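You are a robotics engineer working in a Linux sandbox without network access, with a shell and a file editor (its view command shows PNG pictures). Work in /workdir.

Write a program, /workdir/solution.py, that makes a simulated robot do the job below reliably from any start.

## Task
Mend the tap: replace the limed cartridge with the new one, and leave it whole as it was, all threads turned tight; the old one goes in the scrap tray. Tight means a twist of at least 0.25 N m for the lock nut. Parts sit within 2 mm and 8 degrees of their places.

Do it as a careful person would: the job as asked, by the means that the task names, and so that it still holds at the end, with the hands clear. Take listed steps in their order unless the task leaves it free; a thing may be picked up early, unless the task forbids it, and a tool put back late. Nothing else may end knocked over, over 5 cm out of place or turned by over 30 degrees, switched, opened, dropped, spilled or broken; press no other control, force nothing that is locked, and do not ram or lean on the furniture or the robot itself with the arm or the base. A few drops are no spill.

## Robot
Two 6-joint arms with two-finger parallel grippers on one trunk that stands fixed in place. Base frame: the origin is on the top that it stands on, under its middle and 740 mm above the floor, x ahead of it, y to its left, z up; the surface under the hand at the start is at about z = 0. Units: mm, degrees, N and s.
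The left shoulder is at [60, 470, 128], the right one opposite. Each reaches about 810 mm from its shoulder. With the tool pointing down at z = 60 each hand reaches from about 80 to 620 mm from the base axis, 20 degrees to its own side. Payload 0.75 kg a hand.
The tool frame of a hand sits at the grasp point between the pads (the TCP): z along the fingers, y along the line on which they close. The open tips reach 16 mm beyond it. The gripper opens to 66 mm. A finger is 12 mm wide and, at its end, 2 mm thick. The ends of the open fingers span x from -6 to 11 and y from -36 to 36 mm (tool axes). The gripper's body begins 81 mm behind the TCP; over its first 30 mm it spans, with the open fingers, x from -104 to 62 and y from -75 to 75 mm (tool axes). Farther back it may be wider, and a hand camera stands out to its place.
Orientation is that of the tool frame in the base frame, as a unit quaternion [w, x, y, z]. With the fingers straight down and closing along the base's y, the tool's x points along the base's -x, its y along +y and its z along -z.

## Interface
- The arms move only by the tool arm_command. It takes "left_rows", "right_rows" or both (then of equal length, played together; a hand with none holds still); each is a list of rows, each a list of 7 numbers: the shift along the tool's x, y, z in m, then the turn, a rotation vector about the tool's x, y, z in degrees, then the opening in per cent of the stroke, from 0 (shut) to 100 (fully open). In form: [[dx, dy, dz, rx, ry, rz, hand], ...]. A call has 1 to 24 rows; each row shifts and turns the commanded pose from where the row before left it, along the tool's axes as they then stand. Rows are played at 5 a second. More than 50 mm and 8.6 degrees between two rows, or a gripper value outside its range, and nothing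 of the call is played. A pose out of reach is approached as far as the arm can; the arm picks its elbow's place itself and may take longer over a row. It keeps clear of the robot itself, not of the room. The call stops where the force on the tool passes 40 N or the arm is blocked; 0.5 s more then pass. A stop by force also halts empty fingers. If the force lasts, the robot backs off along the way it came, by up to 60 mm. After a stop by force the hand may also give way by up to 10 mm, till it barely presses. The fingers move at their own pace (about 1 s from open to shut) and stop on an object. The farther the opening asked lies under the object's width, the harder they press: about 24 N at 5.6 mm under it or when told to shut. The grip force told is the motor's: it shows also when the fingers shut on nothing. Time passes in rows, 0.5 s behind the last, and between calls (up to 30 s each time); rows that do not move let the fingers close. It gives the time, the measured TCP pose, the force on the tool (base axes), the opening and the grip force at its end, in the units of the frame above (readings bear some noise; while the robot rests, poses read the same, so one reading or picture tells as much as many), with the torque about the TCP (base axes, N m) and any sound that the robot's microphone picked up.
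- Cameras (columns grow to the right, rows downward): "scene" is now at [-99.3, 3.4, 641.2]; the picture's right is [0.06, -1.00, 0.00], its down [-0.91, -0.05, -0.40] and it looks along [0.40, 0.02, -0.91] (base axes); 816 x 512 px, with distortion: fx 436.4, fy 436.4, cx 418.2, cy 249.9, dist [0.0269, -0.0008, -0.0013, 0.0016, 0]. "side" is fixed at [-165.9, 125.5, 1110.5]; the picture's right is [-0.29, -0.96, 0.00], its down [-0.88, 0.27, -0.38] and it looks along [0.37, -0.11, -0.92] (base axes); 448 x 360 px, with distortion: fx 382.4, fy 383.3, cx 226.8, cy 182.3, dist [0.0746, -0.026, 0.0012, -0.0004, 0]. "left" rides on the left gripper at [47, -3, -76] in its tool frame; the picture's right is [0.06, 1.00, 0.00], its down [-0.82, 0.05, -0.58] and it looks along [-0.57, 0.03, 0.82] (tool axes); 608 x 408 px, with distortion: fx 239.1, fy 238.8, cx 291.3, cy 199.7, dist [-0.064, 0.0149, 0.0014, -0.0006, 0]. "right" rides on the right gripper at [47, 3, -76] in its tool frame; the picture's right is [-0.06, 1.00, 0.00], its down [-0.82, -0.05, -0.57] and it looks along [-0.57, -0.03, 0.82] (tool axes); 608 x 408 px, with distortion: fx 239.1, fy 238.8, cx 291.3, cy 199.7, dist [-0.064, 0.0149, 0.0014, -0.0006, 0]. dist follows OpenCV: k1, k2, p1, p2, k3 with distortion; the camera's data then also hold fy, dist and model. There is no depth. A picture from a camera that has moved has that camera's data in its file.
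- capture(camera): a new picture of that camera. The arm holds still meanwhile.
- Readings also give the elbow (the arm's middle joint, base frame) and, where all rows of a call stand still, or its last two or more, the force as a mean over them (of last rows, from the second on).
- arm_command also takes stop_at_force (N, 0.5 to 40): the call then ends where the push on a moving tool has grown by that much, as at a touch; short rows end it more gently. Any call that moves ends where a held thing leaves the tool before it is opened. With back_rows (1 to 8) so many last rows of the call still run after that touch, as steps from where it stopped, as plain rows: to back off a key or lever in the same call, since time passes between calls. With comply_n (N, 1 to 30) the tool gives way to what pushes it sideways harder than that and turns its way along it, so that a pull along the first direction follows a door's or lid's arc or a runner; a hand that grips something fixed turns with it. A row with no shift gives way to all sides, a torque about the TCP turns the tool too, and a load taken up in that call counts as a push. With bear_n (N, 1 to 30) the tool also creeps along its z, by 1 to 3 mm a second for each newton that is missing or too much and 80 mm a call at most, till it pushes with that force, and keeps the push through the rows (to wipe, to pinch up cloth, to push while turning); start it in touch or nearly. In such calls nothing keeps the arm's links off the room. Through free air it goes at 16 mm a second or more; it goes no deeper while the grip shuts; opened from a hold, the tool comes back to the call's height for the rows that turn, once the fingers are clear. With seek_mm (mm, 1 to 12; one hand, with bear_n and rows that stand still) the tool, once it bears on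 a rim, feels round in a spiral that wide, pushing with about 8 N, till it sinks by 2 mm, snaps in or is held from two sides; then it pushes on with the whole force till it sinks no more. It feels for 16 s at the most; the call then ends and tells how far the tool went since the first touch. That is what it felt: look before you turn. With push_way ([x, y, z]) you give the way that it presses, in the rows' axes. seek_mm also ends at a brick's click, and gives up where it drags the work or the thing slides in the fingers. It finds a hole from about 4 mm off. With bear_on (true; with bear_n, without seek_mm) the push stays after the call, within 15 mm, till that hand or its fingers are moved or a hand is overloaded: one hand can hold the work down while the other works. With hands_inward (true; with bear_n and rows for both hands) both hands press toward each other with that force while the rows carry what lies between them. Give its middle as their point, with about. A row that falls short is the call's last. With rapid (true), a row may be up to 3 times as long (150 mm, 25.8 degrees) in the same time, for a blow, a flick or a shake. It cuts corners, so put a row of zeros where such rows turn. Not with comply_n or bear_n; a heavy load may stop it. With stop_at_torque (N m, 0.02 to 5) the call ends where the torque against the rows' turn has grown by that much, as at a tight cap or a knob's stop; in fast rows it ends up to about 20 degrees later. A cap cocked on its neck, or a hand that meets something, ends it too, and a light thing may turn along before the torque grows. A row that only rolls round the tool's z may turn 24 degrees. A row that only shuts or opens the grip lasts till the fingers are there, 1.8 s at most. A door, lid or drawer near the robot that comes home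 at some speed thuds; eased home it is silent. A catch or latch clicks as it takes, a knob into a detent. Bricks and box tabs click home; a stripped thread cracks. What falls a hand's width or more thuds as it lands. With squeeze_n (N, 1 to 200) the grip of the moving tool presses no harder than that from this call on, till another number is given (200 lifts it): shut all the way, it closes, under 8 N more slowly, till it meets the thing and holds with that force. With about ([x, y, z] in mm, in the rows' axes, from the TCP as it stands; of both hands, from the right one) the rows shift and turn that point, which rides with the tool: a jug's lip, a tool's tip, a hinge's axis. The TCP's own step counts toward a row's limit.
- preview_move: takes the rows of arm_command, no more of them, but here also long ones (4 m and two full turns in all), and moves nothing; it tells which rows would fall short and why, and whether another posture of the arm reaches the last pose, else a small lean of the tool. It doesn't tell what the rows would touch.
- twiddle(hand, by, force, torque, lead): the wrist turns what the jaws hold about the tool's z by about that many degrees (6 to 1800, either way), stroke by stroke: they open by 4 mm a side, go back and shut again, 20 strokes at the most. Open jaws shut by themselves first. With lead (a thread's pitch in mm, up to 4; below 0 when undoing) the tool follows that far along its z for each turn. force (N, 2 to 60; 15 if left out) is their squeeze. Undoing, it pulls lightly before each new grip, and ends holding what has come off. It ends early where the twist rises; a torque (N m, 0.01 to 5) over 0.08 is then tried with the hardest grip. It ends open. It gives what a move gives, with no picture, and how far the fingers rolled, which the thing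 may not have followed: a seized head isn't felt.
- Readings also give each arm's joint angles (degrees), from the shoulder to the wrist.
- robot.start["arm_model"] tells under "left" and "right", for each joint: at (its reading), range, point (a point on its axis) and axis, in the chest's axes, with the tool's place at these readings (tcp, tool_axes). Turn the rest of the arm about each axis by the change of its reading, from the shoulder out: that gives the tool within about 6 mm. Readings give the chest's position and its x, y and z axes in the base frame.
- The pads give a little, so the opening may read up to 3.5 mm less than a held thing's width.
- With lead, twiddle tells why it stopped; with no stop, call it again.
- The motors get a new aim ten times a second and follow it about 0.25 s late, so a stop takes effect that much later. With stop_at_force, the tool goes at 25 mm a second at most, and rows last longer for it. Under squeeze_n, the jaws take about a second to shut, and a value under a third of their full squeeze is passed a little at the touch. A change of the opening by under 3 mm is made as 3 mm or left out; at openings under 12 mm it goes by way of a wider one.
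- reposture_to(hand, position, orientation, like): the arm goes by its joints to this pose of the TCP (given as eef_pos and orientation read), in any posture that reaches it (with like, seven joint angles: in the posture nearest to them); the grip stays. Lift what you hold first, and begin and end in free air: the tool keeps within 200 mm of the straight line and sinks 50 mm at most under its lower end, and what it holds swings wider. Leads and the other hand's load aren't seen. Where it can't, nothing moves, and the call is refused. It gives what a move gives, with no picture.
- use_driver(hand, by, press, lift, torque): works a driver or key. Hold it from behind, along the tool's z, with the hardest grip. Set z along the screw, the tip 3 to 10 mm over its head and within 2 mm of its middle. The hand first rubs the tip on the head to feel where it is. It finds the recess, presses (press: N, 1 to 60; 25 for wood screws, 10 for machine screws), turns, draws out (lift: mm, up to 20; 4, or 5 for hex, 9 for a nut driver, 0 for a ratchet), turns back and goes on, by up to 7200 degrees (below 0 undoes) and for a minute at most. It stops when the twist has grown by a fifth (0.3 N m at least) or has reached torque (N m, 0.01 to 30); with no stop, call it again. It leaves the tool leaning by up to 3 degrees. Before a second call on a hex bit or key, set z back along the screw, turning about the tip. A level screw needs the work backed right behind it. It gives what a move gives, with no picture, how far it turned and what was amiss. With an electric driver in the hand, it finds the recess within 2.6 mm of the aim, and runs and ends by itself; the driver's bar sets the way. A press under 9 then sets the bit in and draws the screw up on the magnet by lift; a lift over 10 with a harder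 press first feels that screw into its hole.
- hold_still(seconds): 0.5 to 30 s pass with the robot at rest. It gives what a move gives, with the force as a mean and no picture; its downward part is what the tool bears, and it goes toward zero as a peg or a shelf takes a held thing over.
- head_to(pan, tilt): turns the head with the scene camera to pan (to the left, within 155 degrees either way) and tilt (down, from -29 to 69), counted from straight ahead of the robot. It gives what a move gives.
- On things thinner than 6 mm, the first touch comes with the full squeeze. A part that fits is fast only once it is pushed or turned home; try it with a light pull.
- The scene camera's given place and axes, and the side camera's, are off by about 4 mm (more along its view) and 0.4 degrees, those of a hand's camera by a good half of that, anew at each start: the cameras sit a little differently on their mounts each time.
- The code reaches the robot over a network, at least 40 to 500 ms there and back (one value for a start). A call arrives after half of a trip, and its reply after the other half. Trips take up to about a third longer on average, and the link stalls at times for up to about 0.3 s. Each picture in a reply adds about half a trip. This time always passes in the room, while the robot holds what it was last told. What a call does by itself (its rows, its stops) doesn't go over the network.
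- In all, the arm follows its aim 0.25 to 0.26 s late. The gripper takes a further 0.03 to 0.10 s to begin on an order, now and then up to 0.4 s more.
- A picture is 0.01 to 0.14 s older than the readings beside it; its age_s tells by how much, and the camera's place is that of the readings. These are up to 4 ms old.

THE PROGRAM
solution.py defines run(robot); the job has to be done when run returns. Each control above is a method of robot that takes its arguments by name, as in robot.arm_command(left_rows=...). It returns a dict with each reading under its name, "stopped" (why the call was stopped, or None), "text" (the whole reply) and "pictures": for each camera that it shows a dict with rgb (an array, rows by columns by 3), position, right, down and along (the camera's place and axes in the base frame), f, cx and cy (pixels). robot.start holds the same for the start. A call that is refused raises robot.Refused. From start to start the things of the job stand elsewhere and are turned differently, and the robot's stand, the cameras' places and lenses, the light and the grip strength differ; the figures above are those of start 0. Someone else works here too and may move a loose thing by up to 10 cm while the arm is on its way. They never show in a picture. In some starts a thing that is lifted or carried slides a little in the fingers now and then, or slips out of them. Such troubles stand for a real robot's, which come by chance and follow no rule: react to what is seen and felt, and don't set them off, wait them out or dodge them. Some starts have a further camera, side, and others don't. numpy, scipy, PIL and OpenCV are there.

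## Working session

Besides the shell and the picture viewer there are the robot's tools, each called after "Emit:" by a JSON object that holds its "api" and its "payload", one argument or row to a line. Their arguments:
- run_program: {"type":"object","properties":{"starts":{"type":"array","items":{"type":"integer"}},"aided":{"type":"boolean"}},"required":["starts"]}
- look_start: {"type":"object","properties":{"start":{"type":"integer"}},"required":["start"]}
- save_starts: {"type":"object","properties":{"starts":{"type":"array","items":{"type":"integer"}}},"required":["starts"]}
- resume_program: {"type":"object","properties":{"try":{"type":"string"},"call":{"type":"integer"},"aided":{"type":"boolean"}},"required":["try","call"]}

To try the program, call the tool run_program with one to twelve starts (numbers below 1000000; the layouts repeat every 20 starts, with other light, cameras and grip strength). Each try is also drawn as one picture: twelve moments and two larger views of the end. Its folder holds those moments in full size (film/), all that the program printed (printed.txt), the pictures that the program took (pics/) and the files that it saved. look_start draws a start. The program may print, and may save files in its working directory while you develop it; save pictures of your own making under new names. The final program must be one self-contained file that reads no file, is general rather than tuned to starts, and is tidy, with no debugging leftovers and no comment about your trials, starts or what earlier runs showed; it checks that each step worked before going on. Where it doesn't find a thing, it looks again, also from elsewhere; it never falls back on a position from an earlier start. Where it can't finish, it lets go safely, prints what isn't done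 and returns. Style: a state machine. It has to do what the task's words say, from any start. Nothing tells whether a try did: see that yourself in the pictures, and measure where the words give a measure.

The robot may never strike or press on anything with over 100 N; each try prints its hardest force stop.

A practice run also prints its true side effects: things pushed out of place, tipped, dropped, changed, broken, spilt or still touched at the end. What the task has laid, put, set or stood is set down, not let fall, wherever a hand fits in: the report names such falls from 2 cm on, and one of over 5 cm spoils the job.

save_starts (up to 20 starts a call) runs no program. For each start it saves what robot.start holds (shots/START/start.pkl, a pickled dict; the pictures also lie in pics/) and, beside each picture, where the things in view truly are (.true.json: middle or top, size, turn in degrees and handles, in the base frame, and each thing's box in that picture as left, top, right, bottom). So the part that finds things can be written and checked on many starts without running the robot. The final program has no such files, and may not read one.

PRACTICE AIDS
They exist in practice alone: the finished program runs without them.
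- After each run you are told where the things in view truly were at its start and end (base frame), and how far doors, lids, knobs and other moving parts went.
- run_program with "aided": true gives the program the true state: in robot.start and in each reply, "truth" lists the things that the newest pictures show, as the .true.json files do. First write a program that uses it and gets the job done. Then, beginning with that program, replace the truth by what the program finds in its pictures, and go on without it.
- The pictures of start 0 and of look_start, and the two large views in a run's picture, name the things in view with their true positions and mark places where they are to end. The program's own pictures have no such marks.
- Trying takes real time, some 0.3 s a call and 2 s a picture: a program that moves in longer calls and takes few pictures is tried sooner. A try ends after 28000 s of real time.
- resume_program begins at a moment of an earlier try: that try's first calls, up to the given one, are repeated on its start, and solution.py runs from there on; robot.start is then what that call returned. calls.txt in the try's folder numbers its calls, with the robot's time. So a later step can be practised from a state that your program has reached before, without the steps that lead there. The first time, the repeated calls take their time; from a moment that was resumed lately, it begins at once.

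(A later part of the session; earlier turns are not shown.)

View /workdir/v/m.png

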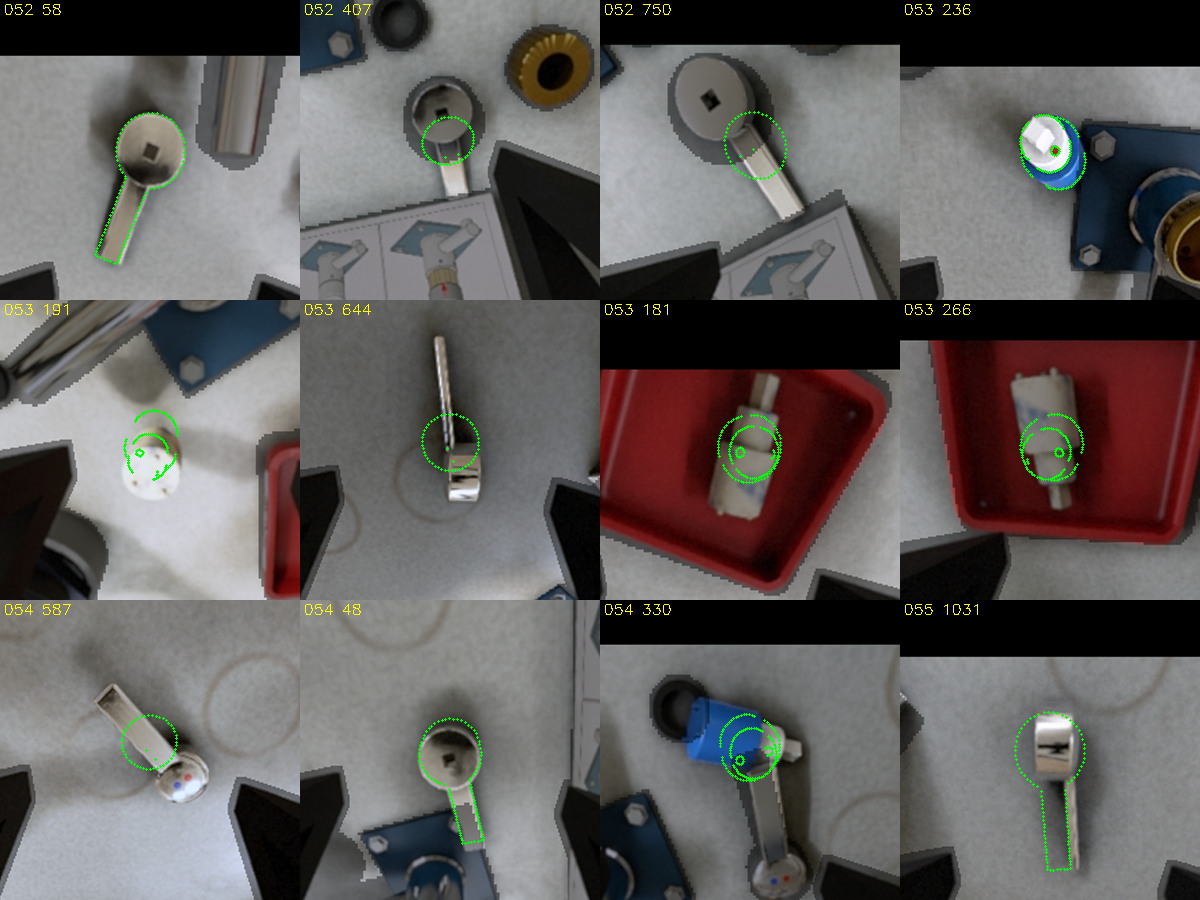

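```bash
cd /workdir && wc -l src/*.py header.txt tail_dev.py && cat header.txt && cat src/a_geom.py
```

```text
   141 src/a_geom.py
   196 src/b_view.py
   287 src/c_hand.py
   449 src/d_parts.py
   184 src/e_table.py
   712 src/f_job.py
     1 header.txt
   115 tail_dev.py
  2085 total
"""Mend the tap: take it apart, scrap the limed cartridge, put the new one in and build the tap up again."""
import itertools
import math
from dataclasses import dataclass

import cv2
import numpy as np
from scipy.ndimage import gaussian_filter1d, map_coordinates
from scipy.optimize import least_squares
from scipy.signal import fftconvolve
from scipy.spatial.transform import Rotation

# ---------------------------------------------------------------- geometry (mm, degrees)

UP = np.array([0.0, 0.0, 1.0])
inv = np.linalg.inv
norm = np.linalg.norm


def rot(vector):
    """Rotation matrix of a rotation vector."""
    return cv2.Rodrigues(np.radians(np.asarray(vector, float)))[0]


def rotvec(matrix):
    return Rotation.from_matrix(matrix).as_rotvec(degrees=True)


def frame(position=(0, 0, 0), axes=None):
    pose = np.eye(4)
    pose[:3, 3] = position
    if axes is not None:
        pose[:3, :3] = axes
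    return pose


def nudge(six):
    """The pose of a shift and a rotation vector."""
    return frame(six[:3], rot(six[3:6]))


def apply(pose, points):
    return np.asarray(points, float) @ pose[:3, :3].T + pose[:3, 3]


def squared_up(matrix):
    u, _, v = np.linalg.svd(matrix)
    return u @ v


def wrap(angle):
    return (angle + 180.0) % 360.0 - 180.0


def heading(vector):
    return math.degrees(math.atan2(vector[1], vector[0]))


def unit(angle):
    return np.array([math.cos(math.radians(angle)), math.sin(math.radians(angle)), 0.0])


def pointing_down(position, yaw, lean=0.0):
    """Tool pose with the fingers down; at yaw 0 the hand camera is on the robot's side."""
    return frame(position, rot([0, 0, yaw]) @ np.diag([-1.0, 1.0, -1.0]) @ rot([0, lean, 0]))


def yaw_of(pose):
    return wrap(heading(pose[:3, 1]) - 90.0)


def shifted(pose, by):
    return frame(by) @ pose


def at_height(pose, z):
    return shifted(pose, [0, 0, z - pose[2, 3]])


def turned(position, yaw):
    return frame(position, rot([0, 0, yaw]))


def levelled(pose):
    return turned(pose[:3, 3], yaw_of(pose))


def tilt_of(pose):
    return math.degrees(math.acos(min(1.0, abs(pose[2, 2]))))


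def turn_between(pose, other):
    return norm(rotvec(pose[:3, :3].T @ other[:3, :3]))


def circle(radius, z, count=48):
    angle = np.linspace(0, 2 * np.pi, count, endpoint=False)
    return np.c_[radius * np.cos(angle), radius * np.sin(angle), np.full(count, float(z))]


class Kinematics:
    """The six joints of one arm, from the robot's arm model."""

    def __init__(self, model, chest):
        self.used = [i for i, axis in enumerate(model["axis"]) if any(axis)]
        self.at = np.array(model["at"])[self.used]
        self.limits = np.array(model["range"])[self.used]
        self.points = np.array(model["point"])[self.used] + chest
        axes = np.array(model["axis"])[self.used]
        self.axes = axes / norm(axes, axis=1)[:, None]
        self.tool = frame(np.array(model["tcp"]) + chest, squared_up(np.array(model["tool_axes"]).T))
        self.shoulder = self.points[1]

    def chain(self, q):
        """The tool's pose, and each joint's place and axis."""
        pose, points, axes = np.eye(4), [], []
        for point, axis, angle in zip(self.points, self.axes, q - self.at):
            points.append(apply(pose, point))
            axes.append(pose[:3, :3] @ axis)
            turn = rot(axis * angle)
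            pose = pose @ frame(point - turn @ point, turn)
        return pose @ self.tool, np.array(points), np.array(axes)

    def pose(self, q):
        return self.chain(q)[0]

    def linear(self, q, goal):
        """The Jacobian at q and what is left to the goal."""
        pose, points, axes = self.chain(q)
        jacobian = np.vstack([np.radians(np.cross(axes, pose[:3, 3] - points)).T, axes.T])
        return jacobian, np.r_[goal[:3, 3] - pose[:3, 3], rotvec(goal[:3, :3] @ pose[:3, :3].T)]

    def solve(self, goal, q):
        """Joint angles near q that reach the goal, or None."""
        for _ in range(40):
            jacobian, left = self.linear(q, goal)
            if norm(left) < 0.005:
                inside = np.all(q > self.limits[:, 0] + 1) and np.all(q < self.limits[:, 1] - 1)
                return q if inside else None
            step = np.linalg.solve(jacobian.T @ jacobian + 1e-4 * np.eye(6), jacobian.T @ left)
            q = q + step * min(1.0, 20.0 / np.abs(step).max())
        return None
```

```bash
cd /workdir && ls src && cat build.py tail_dev.py x_any.py x_fall.py x_right.py lg.sh ed1.py
```

```text
a_geom.py
b_view.py
c_hand.py
d_parts.py
e_table.py
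f_job.py
"""build.py final | dev [checkpoint] [extra.py]"""
import sys,glob,os
src=open('/workdir/header.txt').read()+''.join(open(f).read() for f in sorted(glob.glob('/workdir/'+os.environ.get('SRC','src')+'/*.py')))
if sys.argv[1]=='dev':
    ck=os.path.abspath(sys.argv[2]) if len(sys.argv)>2 and sys.argv[2]!='-' else None
    src+=open('/workdir/tail_dev.py').read()+f'RESUME = {ck!r}\n'
    if len(sys.argv)>3: src+=open(sys.argv[3]).read()
compile(src,'solution.py','exec')
open('/workdir/solution.py','w').write(src)


# ================================================================ development harness
import pickle, time, traceback, os
np.set_printoptions(suppress=True, linewidth=220, precision=2)
_out = None
def log(*a):
    global _out
    if _out is None: _out = open('out.txt', 'w')
    print(*a, file=_out, flush=True)
USUAL = ('stopped','text','time','truth','pictures','chest position','chest axes','head pan, tilt','arm_model')
class Spy:
    def __init__(s, r, n=0): s.r = r; s.n = n; s.start = r.start; s.Refused = r.Refused; s.truth = {}; s.last = r.start
    def __getattr__(s, k):
        f = getattr(s.r, k)
        def g(**a):
            s.n += 1; r = f(**a); s.last = r
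            for t in r.get('truth') or []: s.truth[t['name']] = t
            return r
        return g
JOB = None
Part.__setstate__ = lambda s, d: s.__dict__.update(d)
def rel(p):
    return p if JOB is None or JOB.axis is None else p - JOB.axis[:3, 3]
def pp(T, absolute=False):
    if T is None: return None
    return f"{(T[:3,3] if absolute else rel(T[:3,3])).round(1)}{np.degrees(T[:2,2]).round(1)} y{yaw_of(T):.1f}".replace('  ',' ').replace('  ',' ').replace('[ ','[').replace(' ]',']')
_send = Hand.send
def send(h, rows, **o):
    try:
        return _send(h, rows, **o)
    finally:
        ex = {k: v for k, v in h.reply.items() if k not in USUAL and not k.startswith(('left_', 'right_')) and 'joints allow' not in k}
        oo = ' '.join(f"{k.replace('stop_at_','s')}={v:g}" for k, v in o.items() if np.isscalar(v))
        log(f" [{h.robot.n}] {h.side[0]}{len(rows)} {oo} {pp(h.pose)} F={h.force.round(0).astype(int)} Mz={h.moment[2]} w={h.width}", (h.reply['stopped'] or '').replace('stopped in ','STOP ')[:60], str(ex or '')[:200])
Hand.send = send
_look = Hand.look
def look(h):
    v = _look(h); r = h.robot.last; pic = r['pictures'][h.side]; n = h.robot.n
    pickle.dump(dict(pic=pic, pose=v.pose, tool=h.pose, mount=h.mount, q=h.q, width=h.width, truth=r.get('truth'), axis=JOB.axis, side=h.side), open(f'snap_{n:03d}.pkl', 'wb'))
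    cv2.imwrite(f'snap_{n:03d}.png', pic['rgb'][:, :, ::-1]); v.n = n
    log(f"  [{n}] LOOK", *[f"{t['name']}={rel(np.array(t.get('centre', t.get('top')))).round(1)}/{t.get('yaw')}/t{t.get('tilt')}" for t in r.get('truth') or [] if JOB.plan and t['name'].replace('tap ', '') == JOB.part.name.replace('new ', '')])
    return v
Hand.look = look
def spy_on(name, tell):
    f = globals()[name]
    def g(*a, **k):
        r = f(*a, **k); log('     ', name, tell(f, a, k, r))
        if name.startswith('sight_') and hasattr(a[0], 'n'):
            with open('sights.pkl', 'ab') as o: pickle.dump((name, a[0].n, a[1], (a[2].name, a[2].tipped), a[3:], k, r), o)
        return r
    globals()[name] = g
spy_on('sight_dots', lambda f, a, k, r: f"{a[2].name}: {pp(r, a[1] is not a[0].pose)}")
spy_on('sight_round', lambda f, a, k, r: f"{a[2].name}: {pp(r, a[1] is not a[0].pose)} {getattr(sight_round, 'info', '')}")
spy_on('sight_cartridge', lambda f, a, k, r: f"{a[2].name}: {pp(r, a[1] is not a[0].pose)} {getattr(sight_cartridge, 'info', '')}")
spy_on('sight_fallen', lambda f, a, k, r: f"{a[2].name}: {pp(r, a[1] is not a[0].pose)} {getattr(sight_fallen, 'info', '')}")
spy_on('identify', lambda f, a, k, r: r[0] and f"tipped {r[0].tipped}/{r[0].edge} {pp(r[1])}")
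_new_things = Table.new_things
def new_things(t, before, view, part):
    r = _new_things(t, before, view, part); log('      new_things', rel(r)[:, :2].round().astype(int).tolist())
    pickle.dump((before.pic, view.pic, [(p.place, p.pose, p.forms.index(p.form)) for p in JOB.parts], t.tap, t.leaflet, t.tray, JOB.parts.index(part), JOB.robot.last.get('truth')), open(f'scene_{JOB.robot.n}.pkl', 'wb'))
    return r
Table.new_things = new_things
_view = View.__init__
def view_init(v, picture, pose=None):
    _view(v, picture, pose)
    if pose is None: v.pic = picture
View.__init__ = view_init
spy_on('something_in', lambda f, a, k, r: f"{r} {getattr(something_in, 'area', '')}")
spy_on('find_tray', lambda f, a, k, r: pp(r))
spy_on('find_blue_cartridge', lambda f, a, k, r: f"{None if r is None else rel(r)} {getattr(find_blue_cartridge, 'score', '')}")
spy_on("calibrate", lambda f, a, k, r: f"{len(a[1])} {r[0]:.2f} {pp(r[3], True)} off={r[1]}")
def checkpoint(job):
    spy = job.robot
    job.robot = None; job.__dict__.pop('look_round', None)
    for h in job.hands: h.robot = None
    scene, job.scene = job.scene, job.scene.pic
    pickle.dump((spy.n, job), open(f'ck_{spy.n:03d}.pkl', 'wb'))
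    job.robot, job.scene = spy, scene
    for h in job.hands: h.robot = spy
def traced(name):
    f = getattr(Job, name)
    def g(job, *a):
        log(f"== {name} {job.part.name if job.plan else ''} (call {job.robot.n}, t={job.hand.reply['time']:.0f})")
        if name in CHECKPOINTS and job.plan: job.resume_at = name; checkpoint(job)
        try:
            return f(job, *a)
        except Exception as e:
            log('!! TROUBLE', type(e).__name__, e)
            if not isinstance(e, Trouble): log(traceback.format_exc())
            raise
    setattr(Job, name, g)
CHECKPOINTS = ('recover', 'pull', 'unscrew', 'fetch', 'scrap', 'fit', 'tighten', 'turn_over', 'search_table')
for name in CHECKPOINTS + ('park', 'push_over', 'check_upright', 'after_slip', 'search_tap', 'check_tray', 'inspect', 'look_round', 'survey', 'finish', 'give_up'):
    if hasattr(Job, name): traced(name)
Job.g = lambda s: None
class Loader(pickle.Unpickler):
    def find_class(s, m, n):
        return globals()[n] if n in ('Job', 'Hand', 'Part', 'Form', 'Table', 'Kinematics', 'View') else super().find_class(m, n)
def run(robot):
    global JOB
    import sys, types
    if __name__ not in sys.modules or not hasattr(sys.modules[__name__], 'Job'):
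        m = types.ModuleType(__name__); m.__dict__.update(globals()); sys.modules[__name__] = m
    if RESUME:
        n, JOB = Loader(open(RESUME, 'rb')).load(); JOB.robot = Spy(robot, n); JOB.scene = View(JOB.scene)
        for h in JOB.hands: h.robot = JOB.robot
        for a, b in zip(JOB.parts, tap_parts()):
            a.form, a.forms, a.seat, a.catch = b.forms[a.forms.index(a.form)], b.forms, b.seat, b.catch
        JOB.look_round = getattr(JOB, JOB.resume_at)
        EXTRA(JOB)
    else:
        JOB = Job(Spy(robot))
    JOB.run()
def EXTRA(job): pass
# practice only: lets chosen parts go at a random row of their way
import random
ANY = dict(rng=None, left={})
CARRIES = [('lever','table'),('dome cover','table'),('lock nut','table'),('pressure ring','table'),('limed cartridge','tray'),('new cartridge','tap'),('pressure ring','tap'),('lock nut','tap'),('dome cover','tap'),('lever','tap')]
_send2 = Hand.send
def send2(h, rows, **o):
    if h.load is not None and JOB.plan and 'bear_n' not in o and 'opening' not in o:
        if ANY['rng'] is None:
            ANY['rng'] = rng = random.Random(int(JOB.axis[0, 3] * 1000) + SEED)
            if not RESUME: ANY['left'] = {c: rng.randint(1, 30) for c in rng.sample(CARRIES, COUNT)}
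        key = (h.load.name, JOB.plan[0][1])
        if key in ANY['left']:
            k = ANY['left'][key]
            if k <= len(rows):
                del ANY['left'][key]; w = 100 * min(66, h.width + 5) / 66
                rs = [[*map(float, r), 0.0 if i < k else w] for i, r in enumerate(rows[:k + 2])][:22]
                h.read(h.robot.arm_command(**{f'{h.side}_rows': rs + [[0] * 6 + [w]] * 2}))
                h.lead = h.felt_lead(); log('!! DROP', h.load.name, pp(h.pose))
                raise Slip(f'dropped {key} at {rel(h.position).round()}')
            ANY['left'][key] -= len(rows)
    return _send2(h, rows, **o)
Hand.send = send2
SEED, COUNT = 0, 3
# drop experiments from carrying height, while the hand moves
import random
class Done(BaseException): pass
HIGH = dict(rng=None, on=False, done=set())
_send2 = Hand.send
def send2(h, rows, **o):
    if HIGH['on'] and len(rows) > 3:
        HIGH['on'] = False
        k = max(2, int(len(rows) * HIGH['rng'].uniform(0.45, 0.9))); w = 100 * min(66, h.width + 5) / 66
        h.read(h.robot.arm_command(**{f'{h.side}_rows': [[*map(float, r), 0.0 if i < k else w] for i, r in enumerate(rows[:k + 3])]}))
        h.lead = h.felt_lead(); log('!! DROP', h.load.name, pp(h.pose))
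        raise Slip('dropped')
    return _send2(h, rows, **o)
Hand.send = send2
_travel = Hand.travel
def travel(h, goal):
    if HIGH['rng'] is None: HIGH['rng'] = random.Random(int(goal[0, 3] * 1000))
    if h.load is not None and h.load.name not in HIGH['done'] and (ONLY is None or h.load.name in ONLY) and norm((goal - h.pose)[:2, 3]) > 70:
        h.rise(); HIGH['on'] = True; HIGH['done'].add(h.load.name)
    return _travel(h, goal)
Hand.travel = travel
ONLY = None
# drop experiments from carrying height, while the hand moves
import random
class Done(BaseException): pass
HIGH = dict(rng=None, on=False, done=set())
_send2 = Hand.send
def send2(h, rows, **o):
    if HIGH['on'] and len(rows) > 3:
        HIGH['on'] = False
        k = max(2, int(len(rows) * HIGH['rng'].uniform(0.45, 0.9))); w = 100 * min(66, h.width + 5) / 66
        h.read(h.robot.arm_command(**{f'{h.side}_rows': [[*map(float, r), 0.0 if i < k else w] for i, r in enumerate(rows[:k + 3])]}))
        h.lead = h.felt_lead(); log('!! DROP', h.load.name, pp(h.pose))
        raise Slip('dropped')
    return _send2(h, rows, **o)
Hand.send = send2
_travel = Hand.travel
def travel(h, goal):
    if HIGH['rng'] is None: HIGH['rng'] = random.Random(int(goal[0, 3] * 1000))
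    if h.load is not None and h.load.name not in HIGH['done'] and norm((goal - h.pose)[:2, 3]) > 70:
        h.rise(); HIGH['on'] = True; HIGH['done'].add(h.load.name)
    return _travel(h, goal)
Hand.travel = travel

_fetch = Job.fetch
def fetch(job):
    part = job.part
    if job.plan[0][1] == 'tap' and part.name in HIGH['done'] and not part.tipped:
        job.locate(part)
        if not part.tipped:
            log('!! UPRIGHT', part.name); job.plan.pop(0); job.failures = 0; job.change_hands(job.worker); return job.choose
    return _fetch(job)
def give_up(job):
    log('!! GAVE UP', job.part.name); job.hand.load = None; job.hand.grip(STROKE); job.hand.rise()
    job.plan.pop(0); job.failures = 0; job.change_hands(job.worker); return job.choose
Job.fetch, Job.give_up = fetch, give_up
RETRIES = 5
def EXTRA(job): HIGH['done'] = {p.name for p in job.parts}
#!/bin/bash
# lg.sh run start [pattern-from] [lines]: brief log
if [ -z "$2" ]; then for f in /workdir/runs/$1_*/out.txt; do echo "## $f"; grep -a '^==\|^!!' $f | sed 's/== //g;s/(call //g;s/, t=.*//;s/pressure //;s/ cover//;s/lock //;s/ cartridge//;s/TROUBLE Trouble//' | cut -c1-90 | tr '\n' ';' ; echo; done
else awk -v p="$3" '$0 ~ p {f=1} f' /workdir/runs/$1_start$2/out.txt | head -${4:-60} | cut -c1-${5:-175}; fi
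import re
def sub(path, old, new, count=1):
    s = open(path).read()
    assert s.count(old) >= 1, (path, old)
    assert count != 1 or s.count(old) == 1, (path, old, s.count(old))
    open(path, 'w').write(s.replace(old, new))
H, J, P, T = 'src/c_hand.py', 'src/f_job.py', 'src/d_parts.py', 'src/e_table.py'
```

```bash
cd /workdir && cat src/b_view.py src/c_hand.py
```

```text
# ---------------------------------------------------------------- pictures


class View:
    """A picture with its lens and the camera's pose."""

    def __init__(self, picture, pose=None):
        self.lens = np.array([[picture["f"], 0, picture["cx"]],
                              [0, picture.get("fy", picture["f"]), picture["cy"]], [0, 0, 1.0]])
        self.dist = np.asarray(picture.get("dist", np.zeros(5)), float)
        told = squared_up(np.c_[picture["right"], picture["down"], picture["along"]])
        self.pose = frame(picture["position"], told) if pose is None else pose
        rgb = np.asarray(picture["rgb"], np.float32)
        self.height, self.width = rgb.shape[:2]
        self.rgb = rgb / self._cast(rgb)
        self.red, self.green, self.blue = (np.ascontiguousarray(self.rgb[..., i]) for i in range(3))
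        self.grey = self.rgb.mean(2)
        self.blueness = (self.blue - self.red) / (self.blue + self.red + 20)
        self.vividness = (self.blue - self.green) / (self.blue + self.green + 20) * (self.blueness > 0.25)
        self.redness = (self.red - np.maximum(self.green, self.blue)) / (self.red + self.green + 20)
        self.free = np.ones(self.grey.shape, np.uint8)
        self._slopes = {}

    @staticmethod
    def _cast(rgb):
        """The colour of the grey table, scaled to a mean of one."""
        pixels = rgb[::4, ::4].reshape(-1, 3)
        level = pixels.mean(1, keepdims=True)
        tints = (pixels / (level + 1))[(level[:, 0] > 45) & (level[:, 0] < 235)]
        cast = np.ones(3, np.float32)
        for width in (0.3, 0.15, 0.08):
            near = tints[np.abs(tints - cast).max(1) < width]
            if len(near) > 200:
                cast = np.median(near, 0)
        return cast / cast.mean()

    def slopes(self, sigma):
        """The colours' gradients along columns and rows, on a scale where shadows weigh like light."""
        if sigma not in self._slopes:
            soft = blurred(np.sqrt(self.rgb + 4), sigma)
            self._slopes[sigma] = cv2.Sobel(soft, -1, 1, 0, scale=1 / 8), cv2.Sobel(soft, -1, 0, 1, scale=1 / 8)
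        return self._slopes[sigma]

    def project(self, points, pose=None):
        pose = self.pose if pose is None else pose
        local = (np.asarray(points, float) - pose[:3, 3]) @ pose[:3, :3]
        depth = np.maximum(local[..., 2], 1.0)
        x, y = np.clip(local[..., 0] / depth, -3, 3), np.clip(local[..., 1] / depth, -3, 3)
        k1, k2, p1, p2, k3 = self.dist
        r = x * x + y * y
        scale = 1 + r * (k1 + r * (k2 + r * k3))
        u = x * scale + 2 * p1 * x * y + p2 * (r + 2 * x * x)
        v = y * scale + p1 * (r + 2 * y * y) + 2 * p2 * x * y
        return np.stack([self.lens[0, 0] * u + self.lens[0, 2], self.lens[1, 1] * v + self.lens[1, 2]], -1)

    def on_level(self, pixels, z, pose):
        """Where the pixels' rays meet the level z."""
        flat = cv2.undistortPointsIter(np.asarray(pixels, float).reshape(-1, 1, 2), self.lens, self.dist,
                                       None, None, (3, 30, 1e-8))[:, 0]
        rays, eye = np.c_[flat, np.ones(len(flat))] @ pose[:3, :3].T, pose[:3, 3]
        return eye + rays * ((z - eye[2]) / np.minimum(rays[:, 2], -1e-3))[:, None]

    def inside(self, pixels, margin=4):
        u, v = pixels[..., 0], pixels[..., 1]
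        return (u > margin) & (v > margin) & (u < self.width - 1 - margin) & (v < self.height - 1 - margin)

    def hide_fingers(self, mount, opening):
        for side in (-1, 1):
            points = [tip + way * up for tip, way in finger_lines(side, opening) for up in range(-1, 80, 10)]
            cv2.fillConvexPoly(self.free, cv2.convexHull(self.project(points, mount).astype(np.int32)), 0)
        self.free = cv2.erode(self.free, np.ones((7, 7)))

    def shows(self, pixels):
        """Which pixels are in the picture and not behind a finger."""
        return self.inside(pixels, 1) & (sample(self.free, pixels) > 0)


def sample(image, pixels):
    return map_coordinates(image, [pixels[..., 1], pixels[..., 0]], order=1, mode="nearest")


def blurred(image, sigma):
    return cv2.GaussianBlur(np.asarray(image, np.float32), (0, 0), sigma)


def across_outline(view, camera, points, tangents):
    """The pixels of outline points and the directions across the outline."""
    pixels = view.project(points, camera)
    along = view.project(points + tangents, camera) - pixels
    return pixels, np.stack([along[..., 1], -along[..., 0]], -1) / (norm(along, axis=-1)[..., None] + 1e-9)


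def edge_errors(view, camera, edges):
    points, pixels, across = edges
    return ((view.project(points, camera) - pixels) * across).sum(1)


def tempered(errors, scale):
    """Errors whose squares grow ever more slowly beyond the scale, so that stray edges count for little."""
    return np.sign(errors) * scale * np.sqrt(np.log1p((errors / scale) ** 2))


def finger_lines(side, opening):
    """The far and the near edge of a finger as its hand's camera sees it: each one's tip and way (tool frame)."""
    return (np.array([[-1.65, side * opening / 2, 16], [-0.167, 0, -1]]),
            np.array([[8.69, side * (opening / 2 + 0.78), 16], [0.254, 0.241 * side, -1]]))


def finger_edges(view, mount, opening, reach):
    """Look across the fingers' expected outline for the step from black: (points, pixels, normals)."""
    points, tangents = [], []
    for side in (-1, 1):
        far, near = finger_lines(side, opening)
        end = np.array([[0, side * opening / 2, 16.36], [1, 0, 0]])
        for (tip, way), steps, sense in ((far, range(3, 58, 3), -side), (near, range(3, 36, 2), side),
                                         (end, range(6), side)):
            points += [tip + way * step for step in steps]
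            tangents += [way * sense] * len(steps)
    points = np.array(points)
    start, across = across_outline(view, mount, points, np.array(tangents))
    steps = np.arange(-reach - 3, reach + 1.01, 0.25)
    grey = sample(view.grey, start[:, None] + steps[None, :, None] * across[:, None])
    rise = gaussian_filter1d(grey, 3, axis=1, order=1)[:, 8:]
    peaks = (rise[:, 1:-1] > rise[:, :-2]) & (rise[:, 1:-1] >= rise[:, 2:]) & (rise[:, 1:-1] > 1)
    k = (peaks * rise[:, 1:-1] / (np.maximum.accumulate(grey, 1)[:, 1:-9] + 10)).argmax(1)
    good = peaks.any(1)
    return points[good], (start + steps[k + 9, None] * across)[good], across[good]


PLATE_HALF = (50.0, 65.0)
PLATE_TOP = 5.0


def plate_outline(eye, count=30):
    """Points on the plate's outline as seen from the eye, with outward normals (tap's frame)."""
    points, normals = [], []
    for axis, side in ((0, 1), (0, -1), (1, 1), (1, -1)):
        edge, normal = np.zeros((count, 3)), np.zeros((count, 3))
        edge[:, axis] = side * PLATE_HALF[axis]
        edge[:, 1 - axis] = np.linspace(-1, 1, count) * (PLATE_HALF[1 - axis] - 4)
        edge[:, 2] = 0.0 if side * eye[axis] > PLATE_HALF[axis] else PLATE_TOP
        normal[:, axis] = side
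        points.append(edge)
        normals.append(normal)
    return np.vstack(points), np.vstack(normals)


def plate_edges(view, camera, reach):
    """Look across the expected outline for the step from blue to table: (points, pixels, normals)."""
    points, normals = plate_outline(camera[:3, 3])
    start = view.project(points, camera)
    along = view.project(points + np.cross(normals, UP), camera) - start
    across = np.c_[along[:, 1], -along[:, 0]] / (norm(along, axis=1)[:, None] + 1e-9)
    across *= np.sign(((view.project(points + normals, camera) - start) * across).sum(1))[:, None]
    steps = np.arange(-reach - 4, reach + 4.01, 0.25)
    line = start[:, None] + steps[None, :, None] * across[:, None]
    rise = gaussian_filter1d(np.sqrt(sample(view.red, line) + 10), 3, axis=1, order=1)
    blue = gaussian_filter1d(sample(view.blueness, line), 2, axis=1)
    score = rise * (np.roll(blue, 10, 1) > 0.15) * (np.roll(blue, -10, 1) < 0.1)
    score[:, :16] = score[:, -16:] = 0
    row, k = np.arange(len(start)), score.argmax(1).clip(16, len(steps) - 17)
    before, peak, after = rise[row, k - 1], rise[row, k], rise[row, k + 1]
    offset = steps[k] + 0.25 * (before - after) / (2 * (before - 2 * peak + after) - 1e-9)
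    pixels = start + offset[:, None] * across
    good = (score[row, k] > 0.04) & (peak >= before) & (peak >= after) & view.inside(pixels)
    return points[good], pixels[good], across[good]


def track_plate(view, camera, search):
    """The plate's edges, found within `search` pixels of where the camera (tap's frame) expects them."""
    points, normals = plate_outline(camera[:3, 3])
    blue = blurred(view.blueness > 0.15, 1.5)
    span = np.arange(-search, search + 1, 2.0)
    shifts = np.stack(np.meshgrid(span, span), -1).reshape(-1, 1, 2)
    best = -np.inf, camera
    for yaw in (-6, -3, 0, 3, 6):
        trial = turned((0, 0, 0), yaw) @ camera
        scores = sum(weight * sample(blue, view.project(points + out * normals, trial) + shifts).sum(1)
                     for out, weight in ((-3, 1.0), (3, -1.0), (12, -0.5)))
        if scores.max() > best[0]:
            centre = view.project([0.0, 0.0, 0.0], trial) + shifts[scores.argmax(), 0]
            best = scores.max(), shifted(trial, -view.on_level(centre, 0.0, trial)[0])
    camera = best[1]
    change = np.zeros(6)
    for reach in (8, 4, 2):
        edges = plate_edges(view, nudge(change) @ camera, reach)
        if len(edges[0]) < 15:
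            return None
        change = least_squares(
            lambda x: np.r_[tempered(edge_errors(view, nudge(x) @ camera, edges), 0.5), x[:3] / 20, x[3:] / 6], change).x
    camera = nudge(change) @ camera
    good = np.abs(edge_errors(view, camera, edges)) < 0.8
    return (tuple(part[good] for part in edges), camera) if good.sum() >= 25 else None



# ---------------------------------------------------------------- one arm

STROKE = 66.0
TIPS = 16.0          # how far the fingers reach beyond the TCP
PADS = np.array([1.5, 0.0, 10.0])   # the middle between the pads, in the tool frame
TRAVEL = 182.0       # TCP height at which the hand and its load clear the tap
TRUNK_ROOM = 175.0   # the hand keeps this far from the trunk's axis on its way
ROLL_LIMIT = 160.0
FRICTION_PLAY = np.array([0.32, 0.50, 0.40, 0.06, 0.06, 0.28])   # command lead that a joint needs to move
JOINT_GIVE = np.array([0.72, 0.72, 0.72, 1.4, 1.4, 4.0])         # degrees of lead for each N m that friction shows
PUSH_SHARE = np.array([0.26, 0.26, 0.26, 1.0, 1.0, 1.0])         # a push on the tool takes this share of that lead
CAMERA_MOUNT = {"left": nudge([47.0, -2.7, -75.65, -28.1, -26.48, 83.59]),
                "right": nudge([47.0, 2.75, -75.1, -26.93, -28.55, 90.2])}
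MOUNT_PLAY = np.array([1.2, 1.2, 2.5, 0.25, 0.25, 0.25])


class Trouble(Exception):
    """A step that did not work."""


class Slip(Trouble):
    """A part got away from the fingers."""


def hand_points(opening):
    """Points round the two tapering fingers, the camera, the gripper's body and the wrist (tool frame)."""
    fingers = [[x, side * y, TIPS - up] for side in (-1, 1) for up in range(0, 98, 12)
               for x in (-5 - 0.13 * up, 10 + 0.32 * up) for y in (opening / 2, opening / 2 + 3 + 0.42 * up)]
    body = [[x, y, -81.0] for x in np.linspace(-104, 72, 8) for y in np.linspace(-75, 75, 7)]
    camera = [[x, y, -62.0] for x in (40, 72) for y in (-22, 22)]
    wrist = [circle(55, z, 8) for z in range(-110, -261, -30)]
    return np.vstack([fingers, body, camera, *wrist])


class Hand:
    """An arm that is told true poses: it makes up for joint offsets and friction."""

    def __init__(self, robot, side):
        self.robot, self.side = robot, side
        self.arm = Kinematics(robot.start["arm_model"][side], np.array(robot.start["chest position"]))
        self.offsets = np.zeros(6)
        self.mount = CAMERA_MOUNT[side]
        self.fingers = None   # a picture of the open fingers, and their edges in it
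        self.doubt = 12.0     # how far the height of what its camera sees may be off
        self.load = None      # the part that it holds,
        self.clasp = 0.0      # and the opening that it took it with
        self.read(robot.start)
        self.lead = np.zeros(6)
        self.opening = min(STROKE, self.width + 0.5)

    def read(self, reply):
        def value(name):
            return np.array(reply[f"{self.side}_{name}"], float)

        self.reply = reply
        w, x, y, z = value("orientation")
        told = frame(value("eef_pos"), Rotation.from_quat([x, y, z, w]).as_matrix())
        angles = value("joint angles")[self.arm.used]
        jacobian, left = self.arm.linear(angles, told)
        weight = np.array([8.0, 8, 8, 20, 20, 20])
        self.q = angles + np.linalg.lstsq(np.vstack([jacobian * weight[:, None], 25 * np.eye(6)]),
                                          np.r_[left * weight, np.zeros(6)], rcond=None)[0]
        self.force, self.moment = value("force"), value("moment")
        self.width = float(value("gripper_width"))

    @property
    def pose(self):
        return self.arm.pose(self.q + self.offsets)

    @property
    def position(self):
        return self.pose[:3, 3]

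    @property
    def cruise(self):
        """The height at which the hand and its load clear the tap."""
        return TRAVEL if self.load is None else max(TRAVEL, 114 + self.load.held[2, 3])

    def correct_height(self, by):
        """Take the hand to be that much higher than was thought."""
        self.offsets = self.arm.solve(shifted(self.pose, by * UP), self.q + self.offsets) - self.q

    def felt_lead(self):
        """How far each joint's command lies ahead of the joint, from the motors' torque."""
        _, points, axes = self.arm.chain(self.q)
        torque = (axes * (np.cross((points[4] - points) / 1000, self.force) + self.moment)).sum(1)
        lead = JOINT_GIVE * np.abs(torque)
        return -np.sign(torque) * np.maximum(np.minimum(lead, FRICTION_PLAY), PUSH_SHARE * lead)

    def reckon(self, lead):
        """Trust a reckoned lead, within the friction's play, unless the torque shows a push."""
        felt = self.felt_lead()
        pushed = np.abs(felt) > FRICTION_PLAY + 0.6 * PUSH_SHARE
        self.lead = np.where(pushed, felt, np.clip(lead, -FRICTION_PLAY, FRICTION_PLAY))

    def look(self):
        """A picture from the hand's camera, taken when the arm has come to rest."""
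        command = self.q + self.lead
        self.read(self.robot.hold_still(seconds=1.0))
        self.lead = command - self.q
        view = View(self.robot.capture(camera=self.side)["pictures"][self.side], self.pose @ self.mount)
        view.q = self.q
        view.hide_fingers(self.mount, self.width)
        return view

    def mount_errors(self, change, scale=0.5):
        """How badly a change of the camera's mount fits the fingers' edges and the mount's play."""
        view, edges = self.fingers
        errors = edge_errors(view, CAMERA_MOUNT[self.side] @ nudge(change), edges)
        return np.r_[tempered(errors, scale), 0.4 * change / MOUNT_PLAY]

    def find_mount(self):
        """Find out how the camera sits on the hand, from where it sees the open fingers."""
        self.grip(STROKE)
        view, change = self.look(), np.zeros(6)
        for reach in (14, 6, 2.5):
            self.fingers = view, finger_edges(view, CAMERA_MOUNT[self.side] @ nudge(change), STROKE, reach)
            change = least_squares(self.mount_errors, change, args=(reach / 4,)).x
        self.mount = CAMERA_MOUNT[self.side] @ nudge(change)

    def joints_for(self, goal):
        """Joint readings for a true pose, with the wrist's roll in its range; None if out of reach."""
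        q = self.q + self.offsets
        swing = wrap(heading(goal[:3, 3] - self.arm.shoulder) - heading(self.position - self.arm.shoulder))
        turn = wrap(yaw_of(goal) - yaw_of(self.pose))
        q[0] += swing * np.sign(self.arm.axes[0, 2])
        q[5] = wrap(q[5] + (turn - swing) * np.sign(self.arm.axes[5, 2]))
        q = self.arm.solve(goal, q)
        return None if q is None or q[2] < 14 else q - self.offsets

    def reaches(self, goal):
        """Whether the hand gets to the goal, and can come down to it, without leaning and with roll to spare."""
        joints = [self.joints_for(shifted(goal, z * UP)) for z in (0, 45)]
        return all(q is not None and abs(q[5]) < ROLL_LIMIT for q in joints)

    def joints_leaning(self, goal):
        """Joint readings for the goal, with the tool leaning outwards by as little as it takes to get there."""
        axis = np.cross(unit(heading(goal[:3, 3] - self.arm.shoulder)), UP)
        for lean in range(0, 31, 2):
            q = self.joints_for(frame(goal[:3, 3], rot(lean * axis) @ goal[:3, :3]))
            if q is not None:
                return q
        return None

    def path(self, goals, step):
        """Joint readings along straight lines through the goals, or in a bow round the trunk."""
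        q, pose, path = self.q, self.pose, []
        for goal in goals:
            end = self.joints_leaning(goal)
            if end is None:
                raise Trouble("a place is out of reach")
            shift = goal[:3, 3] - pose[:3, 3]
            count = max(1, math.ceil(norm(shift) / step), math.ceil(np.abs(end - q).max() / 6.0))
            room = min(TRUNK_ROOM, norm(pose[:2, 3]), norm(goal[:2, 3]))
            for i in range(1, count + 1):
                between, place = q + (end - q) * i / count, pose[:3, 3] + shift * i / count
                place[:2] *= max(1.0, room / norm(place[:2]))
                axes = self.arm.pose(between + self.offsets)[:3, :3]
                straight = self.arm.solve(frame(place, axes), between + self.offsets)
                path.append(between if straight is None else straight - self.offsets)
            q, pose = end, goal
        return path

    def send(self, rows, opening=None, **options):
        """Play rows, and then move the fingers if an opening is given. Returns why it stopped, if it did."""
        rows = [[*map(float, row), float(100 * self.opening / STROKE)] for row in rows]
        if opening is not None:
            self.opening = float(min(STROKE, opening))
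            rows += [[0.0] * 6 + [100 * self.opening / STROKE]] * 2
        self.read(self.robot.arm_command(**{f"{self.side}_rows": rows}, **options))
        self.lead = np.zeros(6) if "bear_n" in options else self.felt_lead()
        stopped = self.reply["stopped"]
        if self.load is not None and (self.width < 0.85 * self.clasp or "left the tool" in str(stopped)):
            raise Slip(f"the {self.load.name} slipped")
        return stopped or next((name for name in self.reply if "out of reach" in name), None)

    def play(self, commands, **options):
        """Play joint commands as rows."""
        aim, rows, reached = self.q + self.lead, [], []
        for command in commands:
            for parts in itertools.count(1):
                stations = [aim + (command - aim) * i / parts for i in range(parts + 1)]
                steps = [inv(self.arm.pose(a)) @ self.arm.pose(b) for a, b in zip(stations, stations[1:])]
                if all(norm(s[:3, 3]) < 49 and norm(rotvec(s[:3, :3])) < 8.5 for s in steps):
                    break
            rows += [[*(s[:3, 3] / 1000), *rotvec(s[:3, :3])] for s in steps]
            reached += stations[1:]
            aim = command
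        for first in range(0, len(rows), 24):
            stopped = self.send(rows[first:first + 24], **options)
            if stopped:
                return stopped
        self.lead = aim - self.q
        return None

    def move(self, *goals, step=30.0, **options):
        """Go through the goals, each joint's command leading it by its friction. Returns why it stopped."""
        start, mark, way = self.q, self.q.copy(), np.zeros(6)
        lead, commands = np.clip(self.lead, -FRICTION_PLAY, FRICTION_PLAY), []
        for q in self.path(goals, step):
            moves = np.abs(q - mark) > 0.04
            way[moves], mark[moves] = np.sign(q - mark)[moves], q[moves]
            commands.append(q + np.where(way == 0, lead, way * FRICTION_PLAY))
        stopped = self.play(commands, **options)
        if not stopped:
            followed = (self.q - start) * way > 0.03
            self.reckon(self.lead + 0.6 * followed * (way * FRICTION_PLAY - self.lead))
        return stopped

    def feel(self, goal, force=12.0, step=8.0):
        """Go slowly to the goal, more firmly after a stop, which friction may cause. Returns whether it got there."""
        way = np.sign(goal[2, 3] - self.position[2])
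        for more in (0, 3, 7, 12):
            before = self.position
            stopped = self.move(goal, step=step, stop_at_force=force + more)
            if not stopped or (more > 3 and norm(self.position - before) < 2):
                break
        return way * (goal[2, 3] - self.position[2]) < (4 if stopped else 9)

    def aimed(self, q, point, aim):
        """The command for the joints q, with the wrist, which has little friction, steering a point over the aim."""
        pose, points, axes = self.arm.chain(q + self.offsets)
        tip = apply(pose, point)
        sway = np.radians(np.cross(axes[3:5], tip - points[3:5]))[:, :2].T
        command = q + self.lead
        command[3:5] = q[3:5] + np.linalg.solve(sway, (aim - tip)[:2])
        return command

    def lower(self, aim, point=(0, 0, 0)):
        """Let a point of the tool sink to the aim in small steps. Returns whether it got there without resting."""
        behind, free = 0.0, np.clip(abs(self.force[2]), 2.0, 8.0)
        for step in range(30):
            tip = apply(self.pose, point)
            drop = np.clip(tip[2] - aim[2], 0, 2.5)
            if drop < 0.7 and (step > 1 or norm((tip - aim)[:2]) < 0.6):
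                return True
            q = self.arm.solve(shifted(self.pose, -drop * UP), self.q + self.offsets)
            if q is None or self.play([self.aimed(q - self.offsets, point, aim)] * 2):
                break
            sunk = tip[2] - apply(self.pose, point)[2]
            behind = max(0.0, behind + drop - sunk)
            if behind > 13 or (behind > 2.5 and sunk < 0.6 and self.force[2] > free + 5):
                break
        return False

    def grope(self, aim, point, radius, twist):
        """Rub a point of the tool lightly round the aim in a spiral, and roll the wrist there and back."""
        commands = []
        for i in range(1, 24):
            q = self.q + [0, 0, 0, 0, 0, twist * math.sin(2 * math.pi * i / 23)]
            commands.append(self.aimed(q, point, aim + radius * min(i / 16, (23 - i) / 7) * unit(52 * i)))
        self.play(commands, bear_n=1.8)
        self.lead = np.zeros(6)

    def rise(self, z=None):
        """Go straight up to that height, or else to the one for travelling."""
        goal = at_height(self.pose, z or self.cruise)
        if goal[2, 3] - self.position[2] > 8 and self.move(shifted(self.pose, 6 * UP), goal, step=10):
            raise Trouble("the hand is held down")

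    def travel(self, goal):
        """Rise, and go across to the goal, or to above it if it is too low to travel to."""
        self.rise()
        goal = at_height(goal, max(goal[2, 3], self.cruise))
        if self.move(goal, goal) and norm(self.position - goal[:3, 3]) > 12:
            raise Trouble("the hand was stopped on its way")

    def bear(self, force, depth, **options):
        """Creep down, by about that depth at the most, till the tool presses with that force."""
        self.send([[0.0] * 6] * min(24, 2 + math.ceil(depth / 3)), bear_n=force, **options)

    def roll(self, by, rate, **options):
        """Turn the wrist, clockwise as seen from above. Returns why it stopped, if it did."""
        count = math.ceil(abs(by) / rate)
        for first in range(0, count, 24):
            stopped = self.send([[0, 0, 0, 0, 0, by / count]] * min(24, count - first), **options)
            if stopped:
                return stopped
        return None

    def grip(self, opening):
        """Move the fingers. Before they take or let go, the command's lead is taken back, lest the arm creep on."""
        command = self.q if 0 in (opening, self.opening) else self.q + self.lead
        self.play([command], opening=opening)
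        self.reckon(command - self.q)
```

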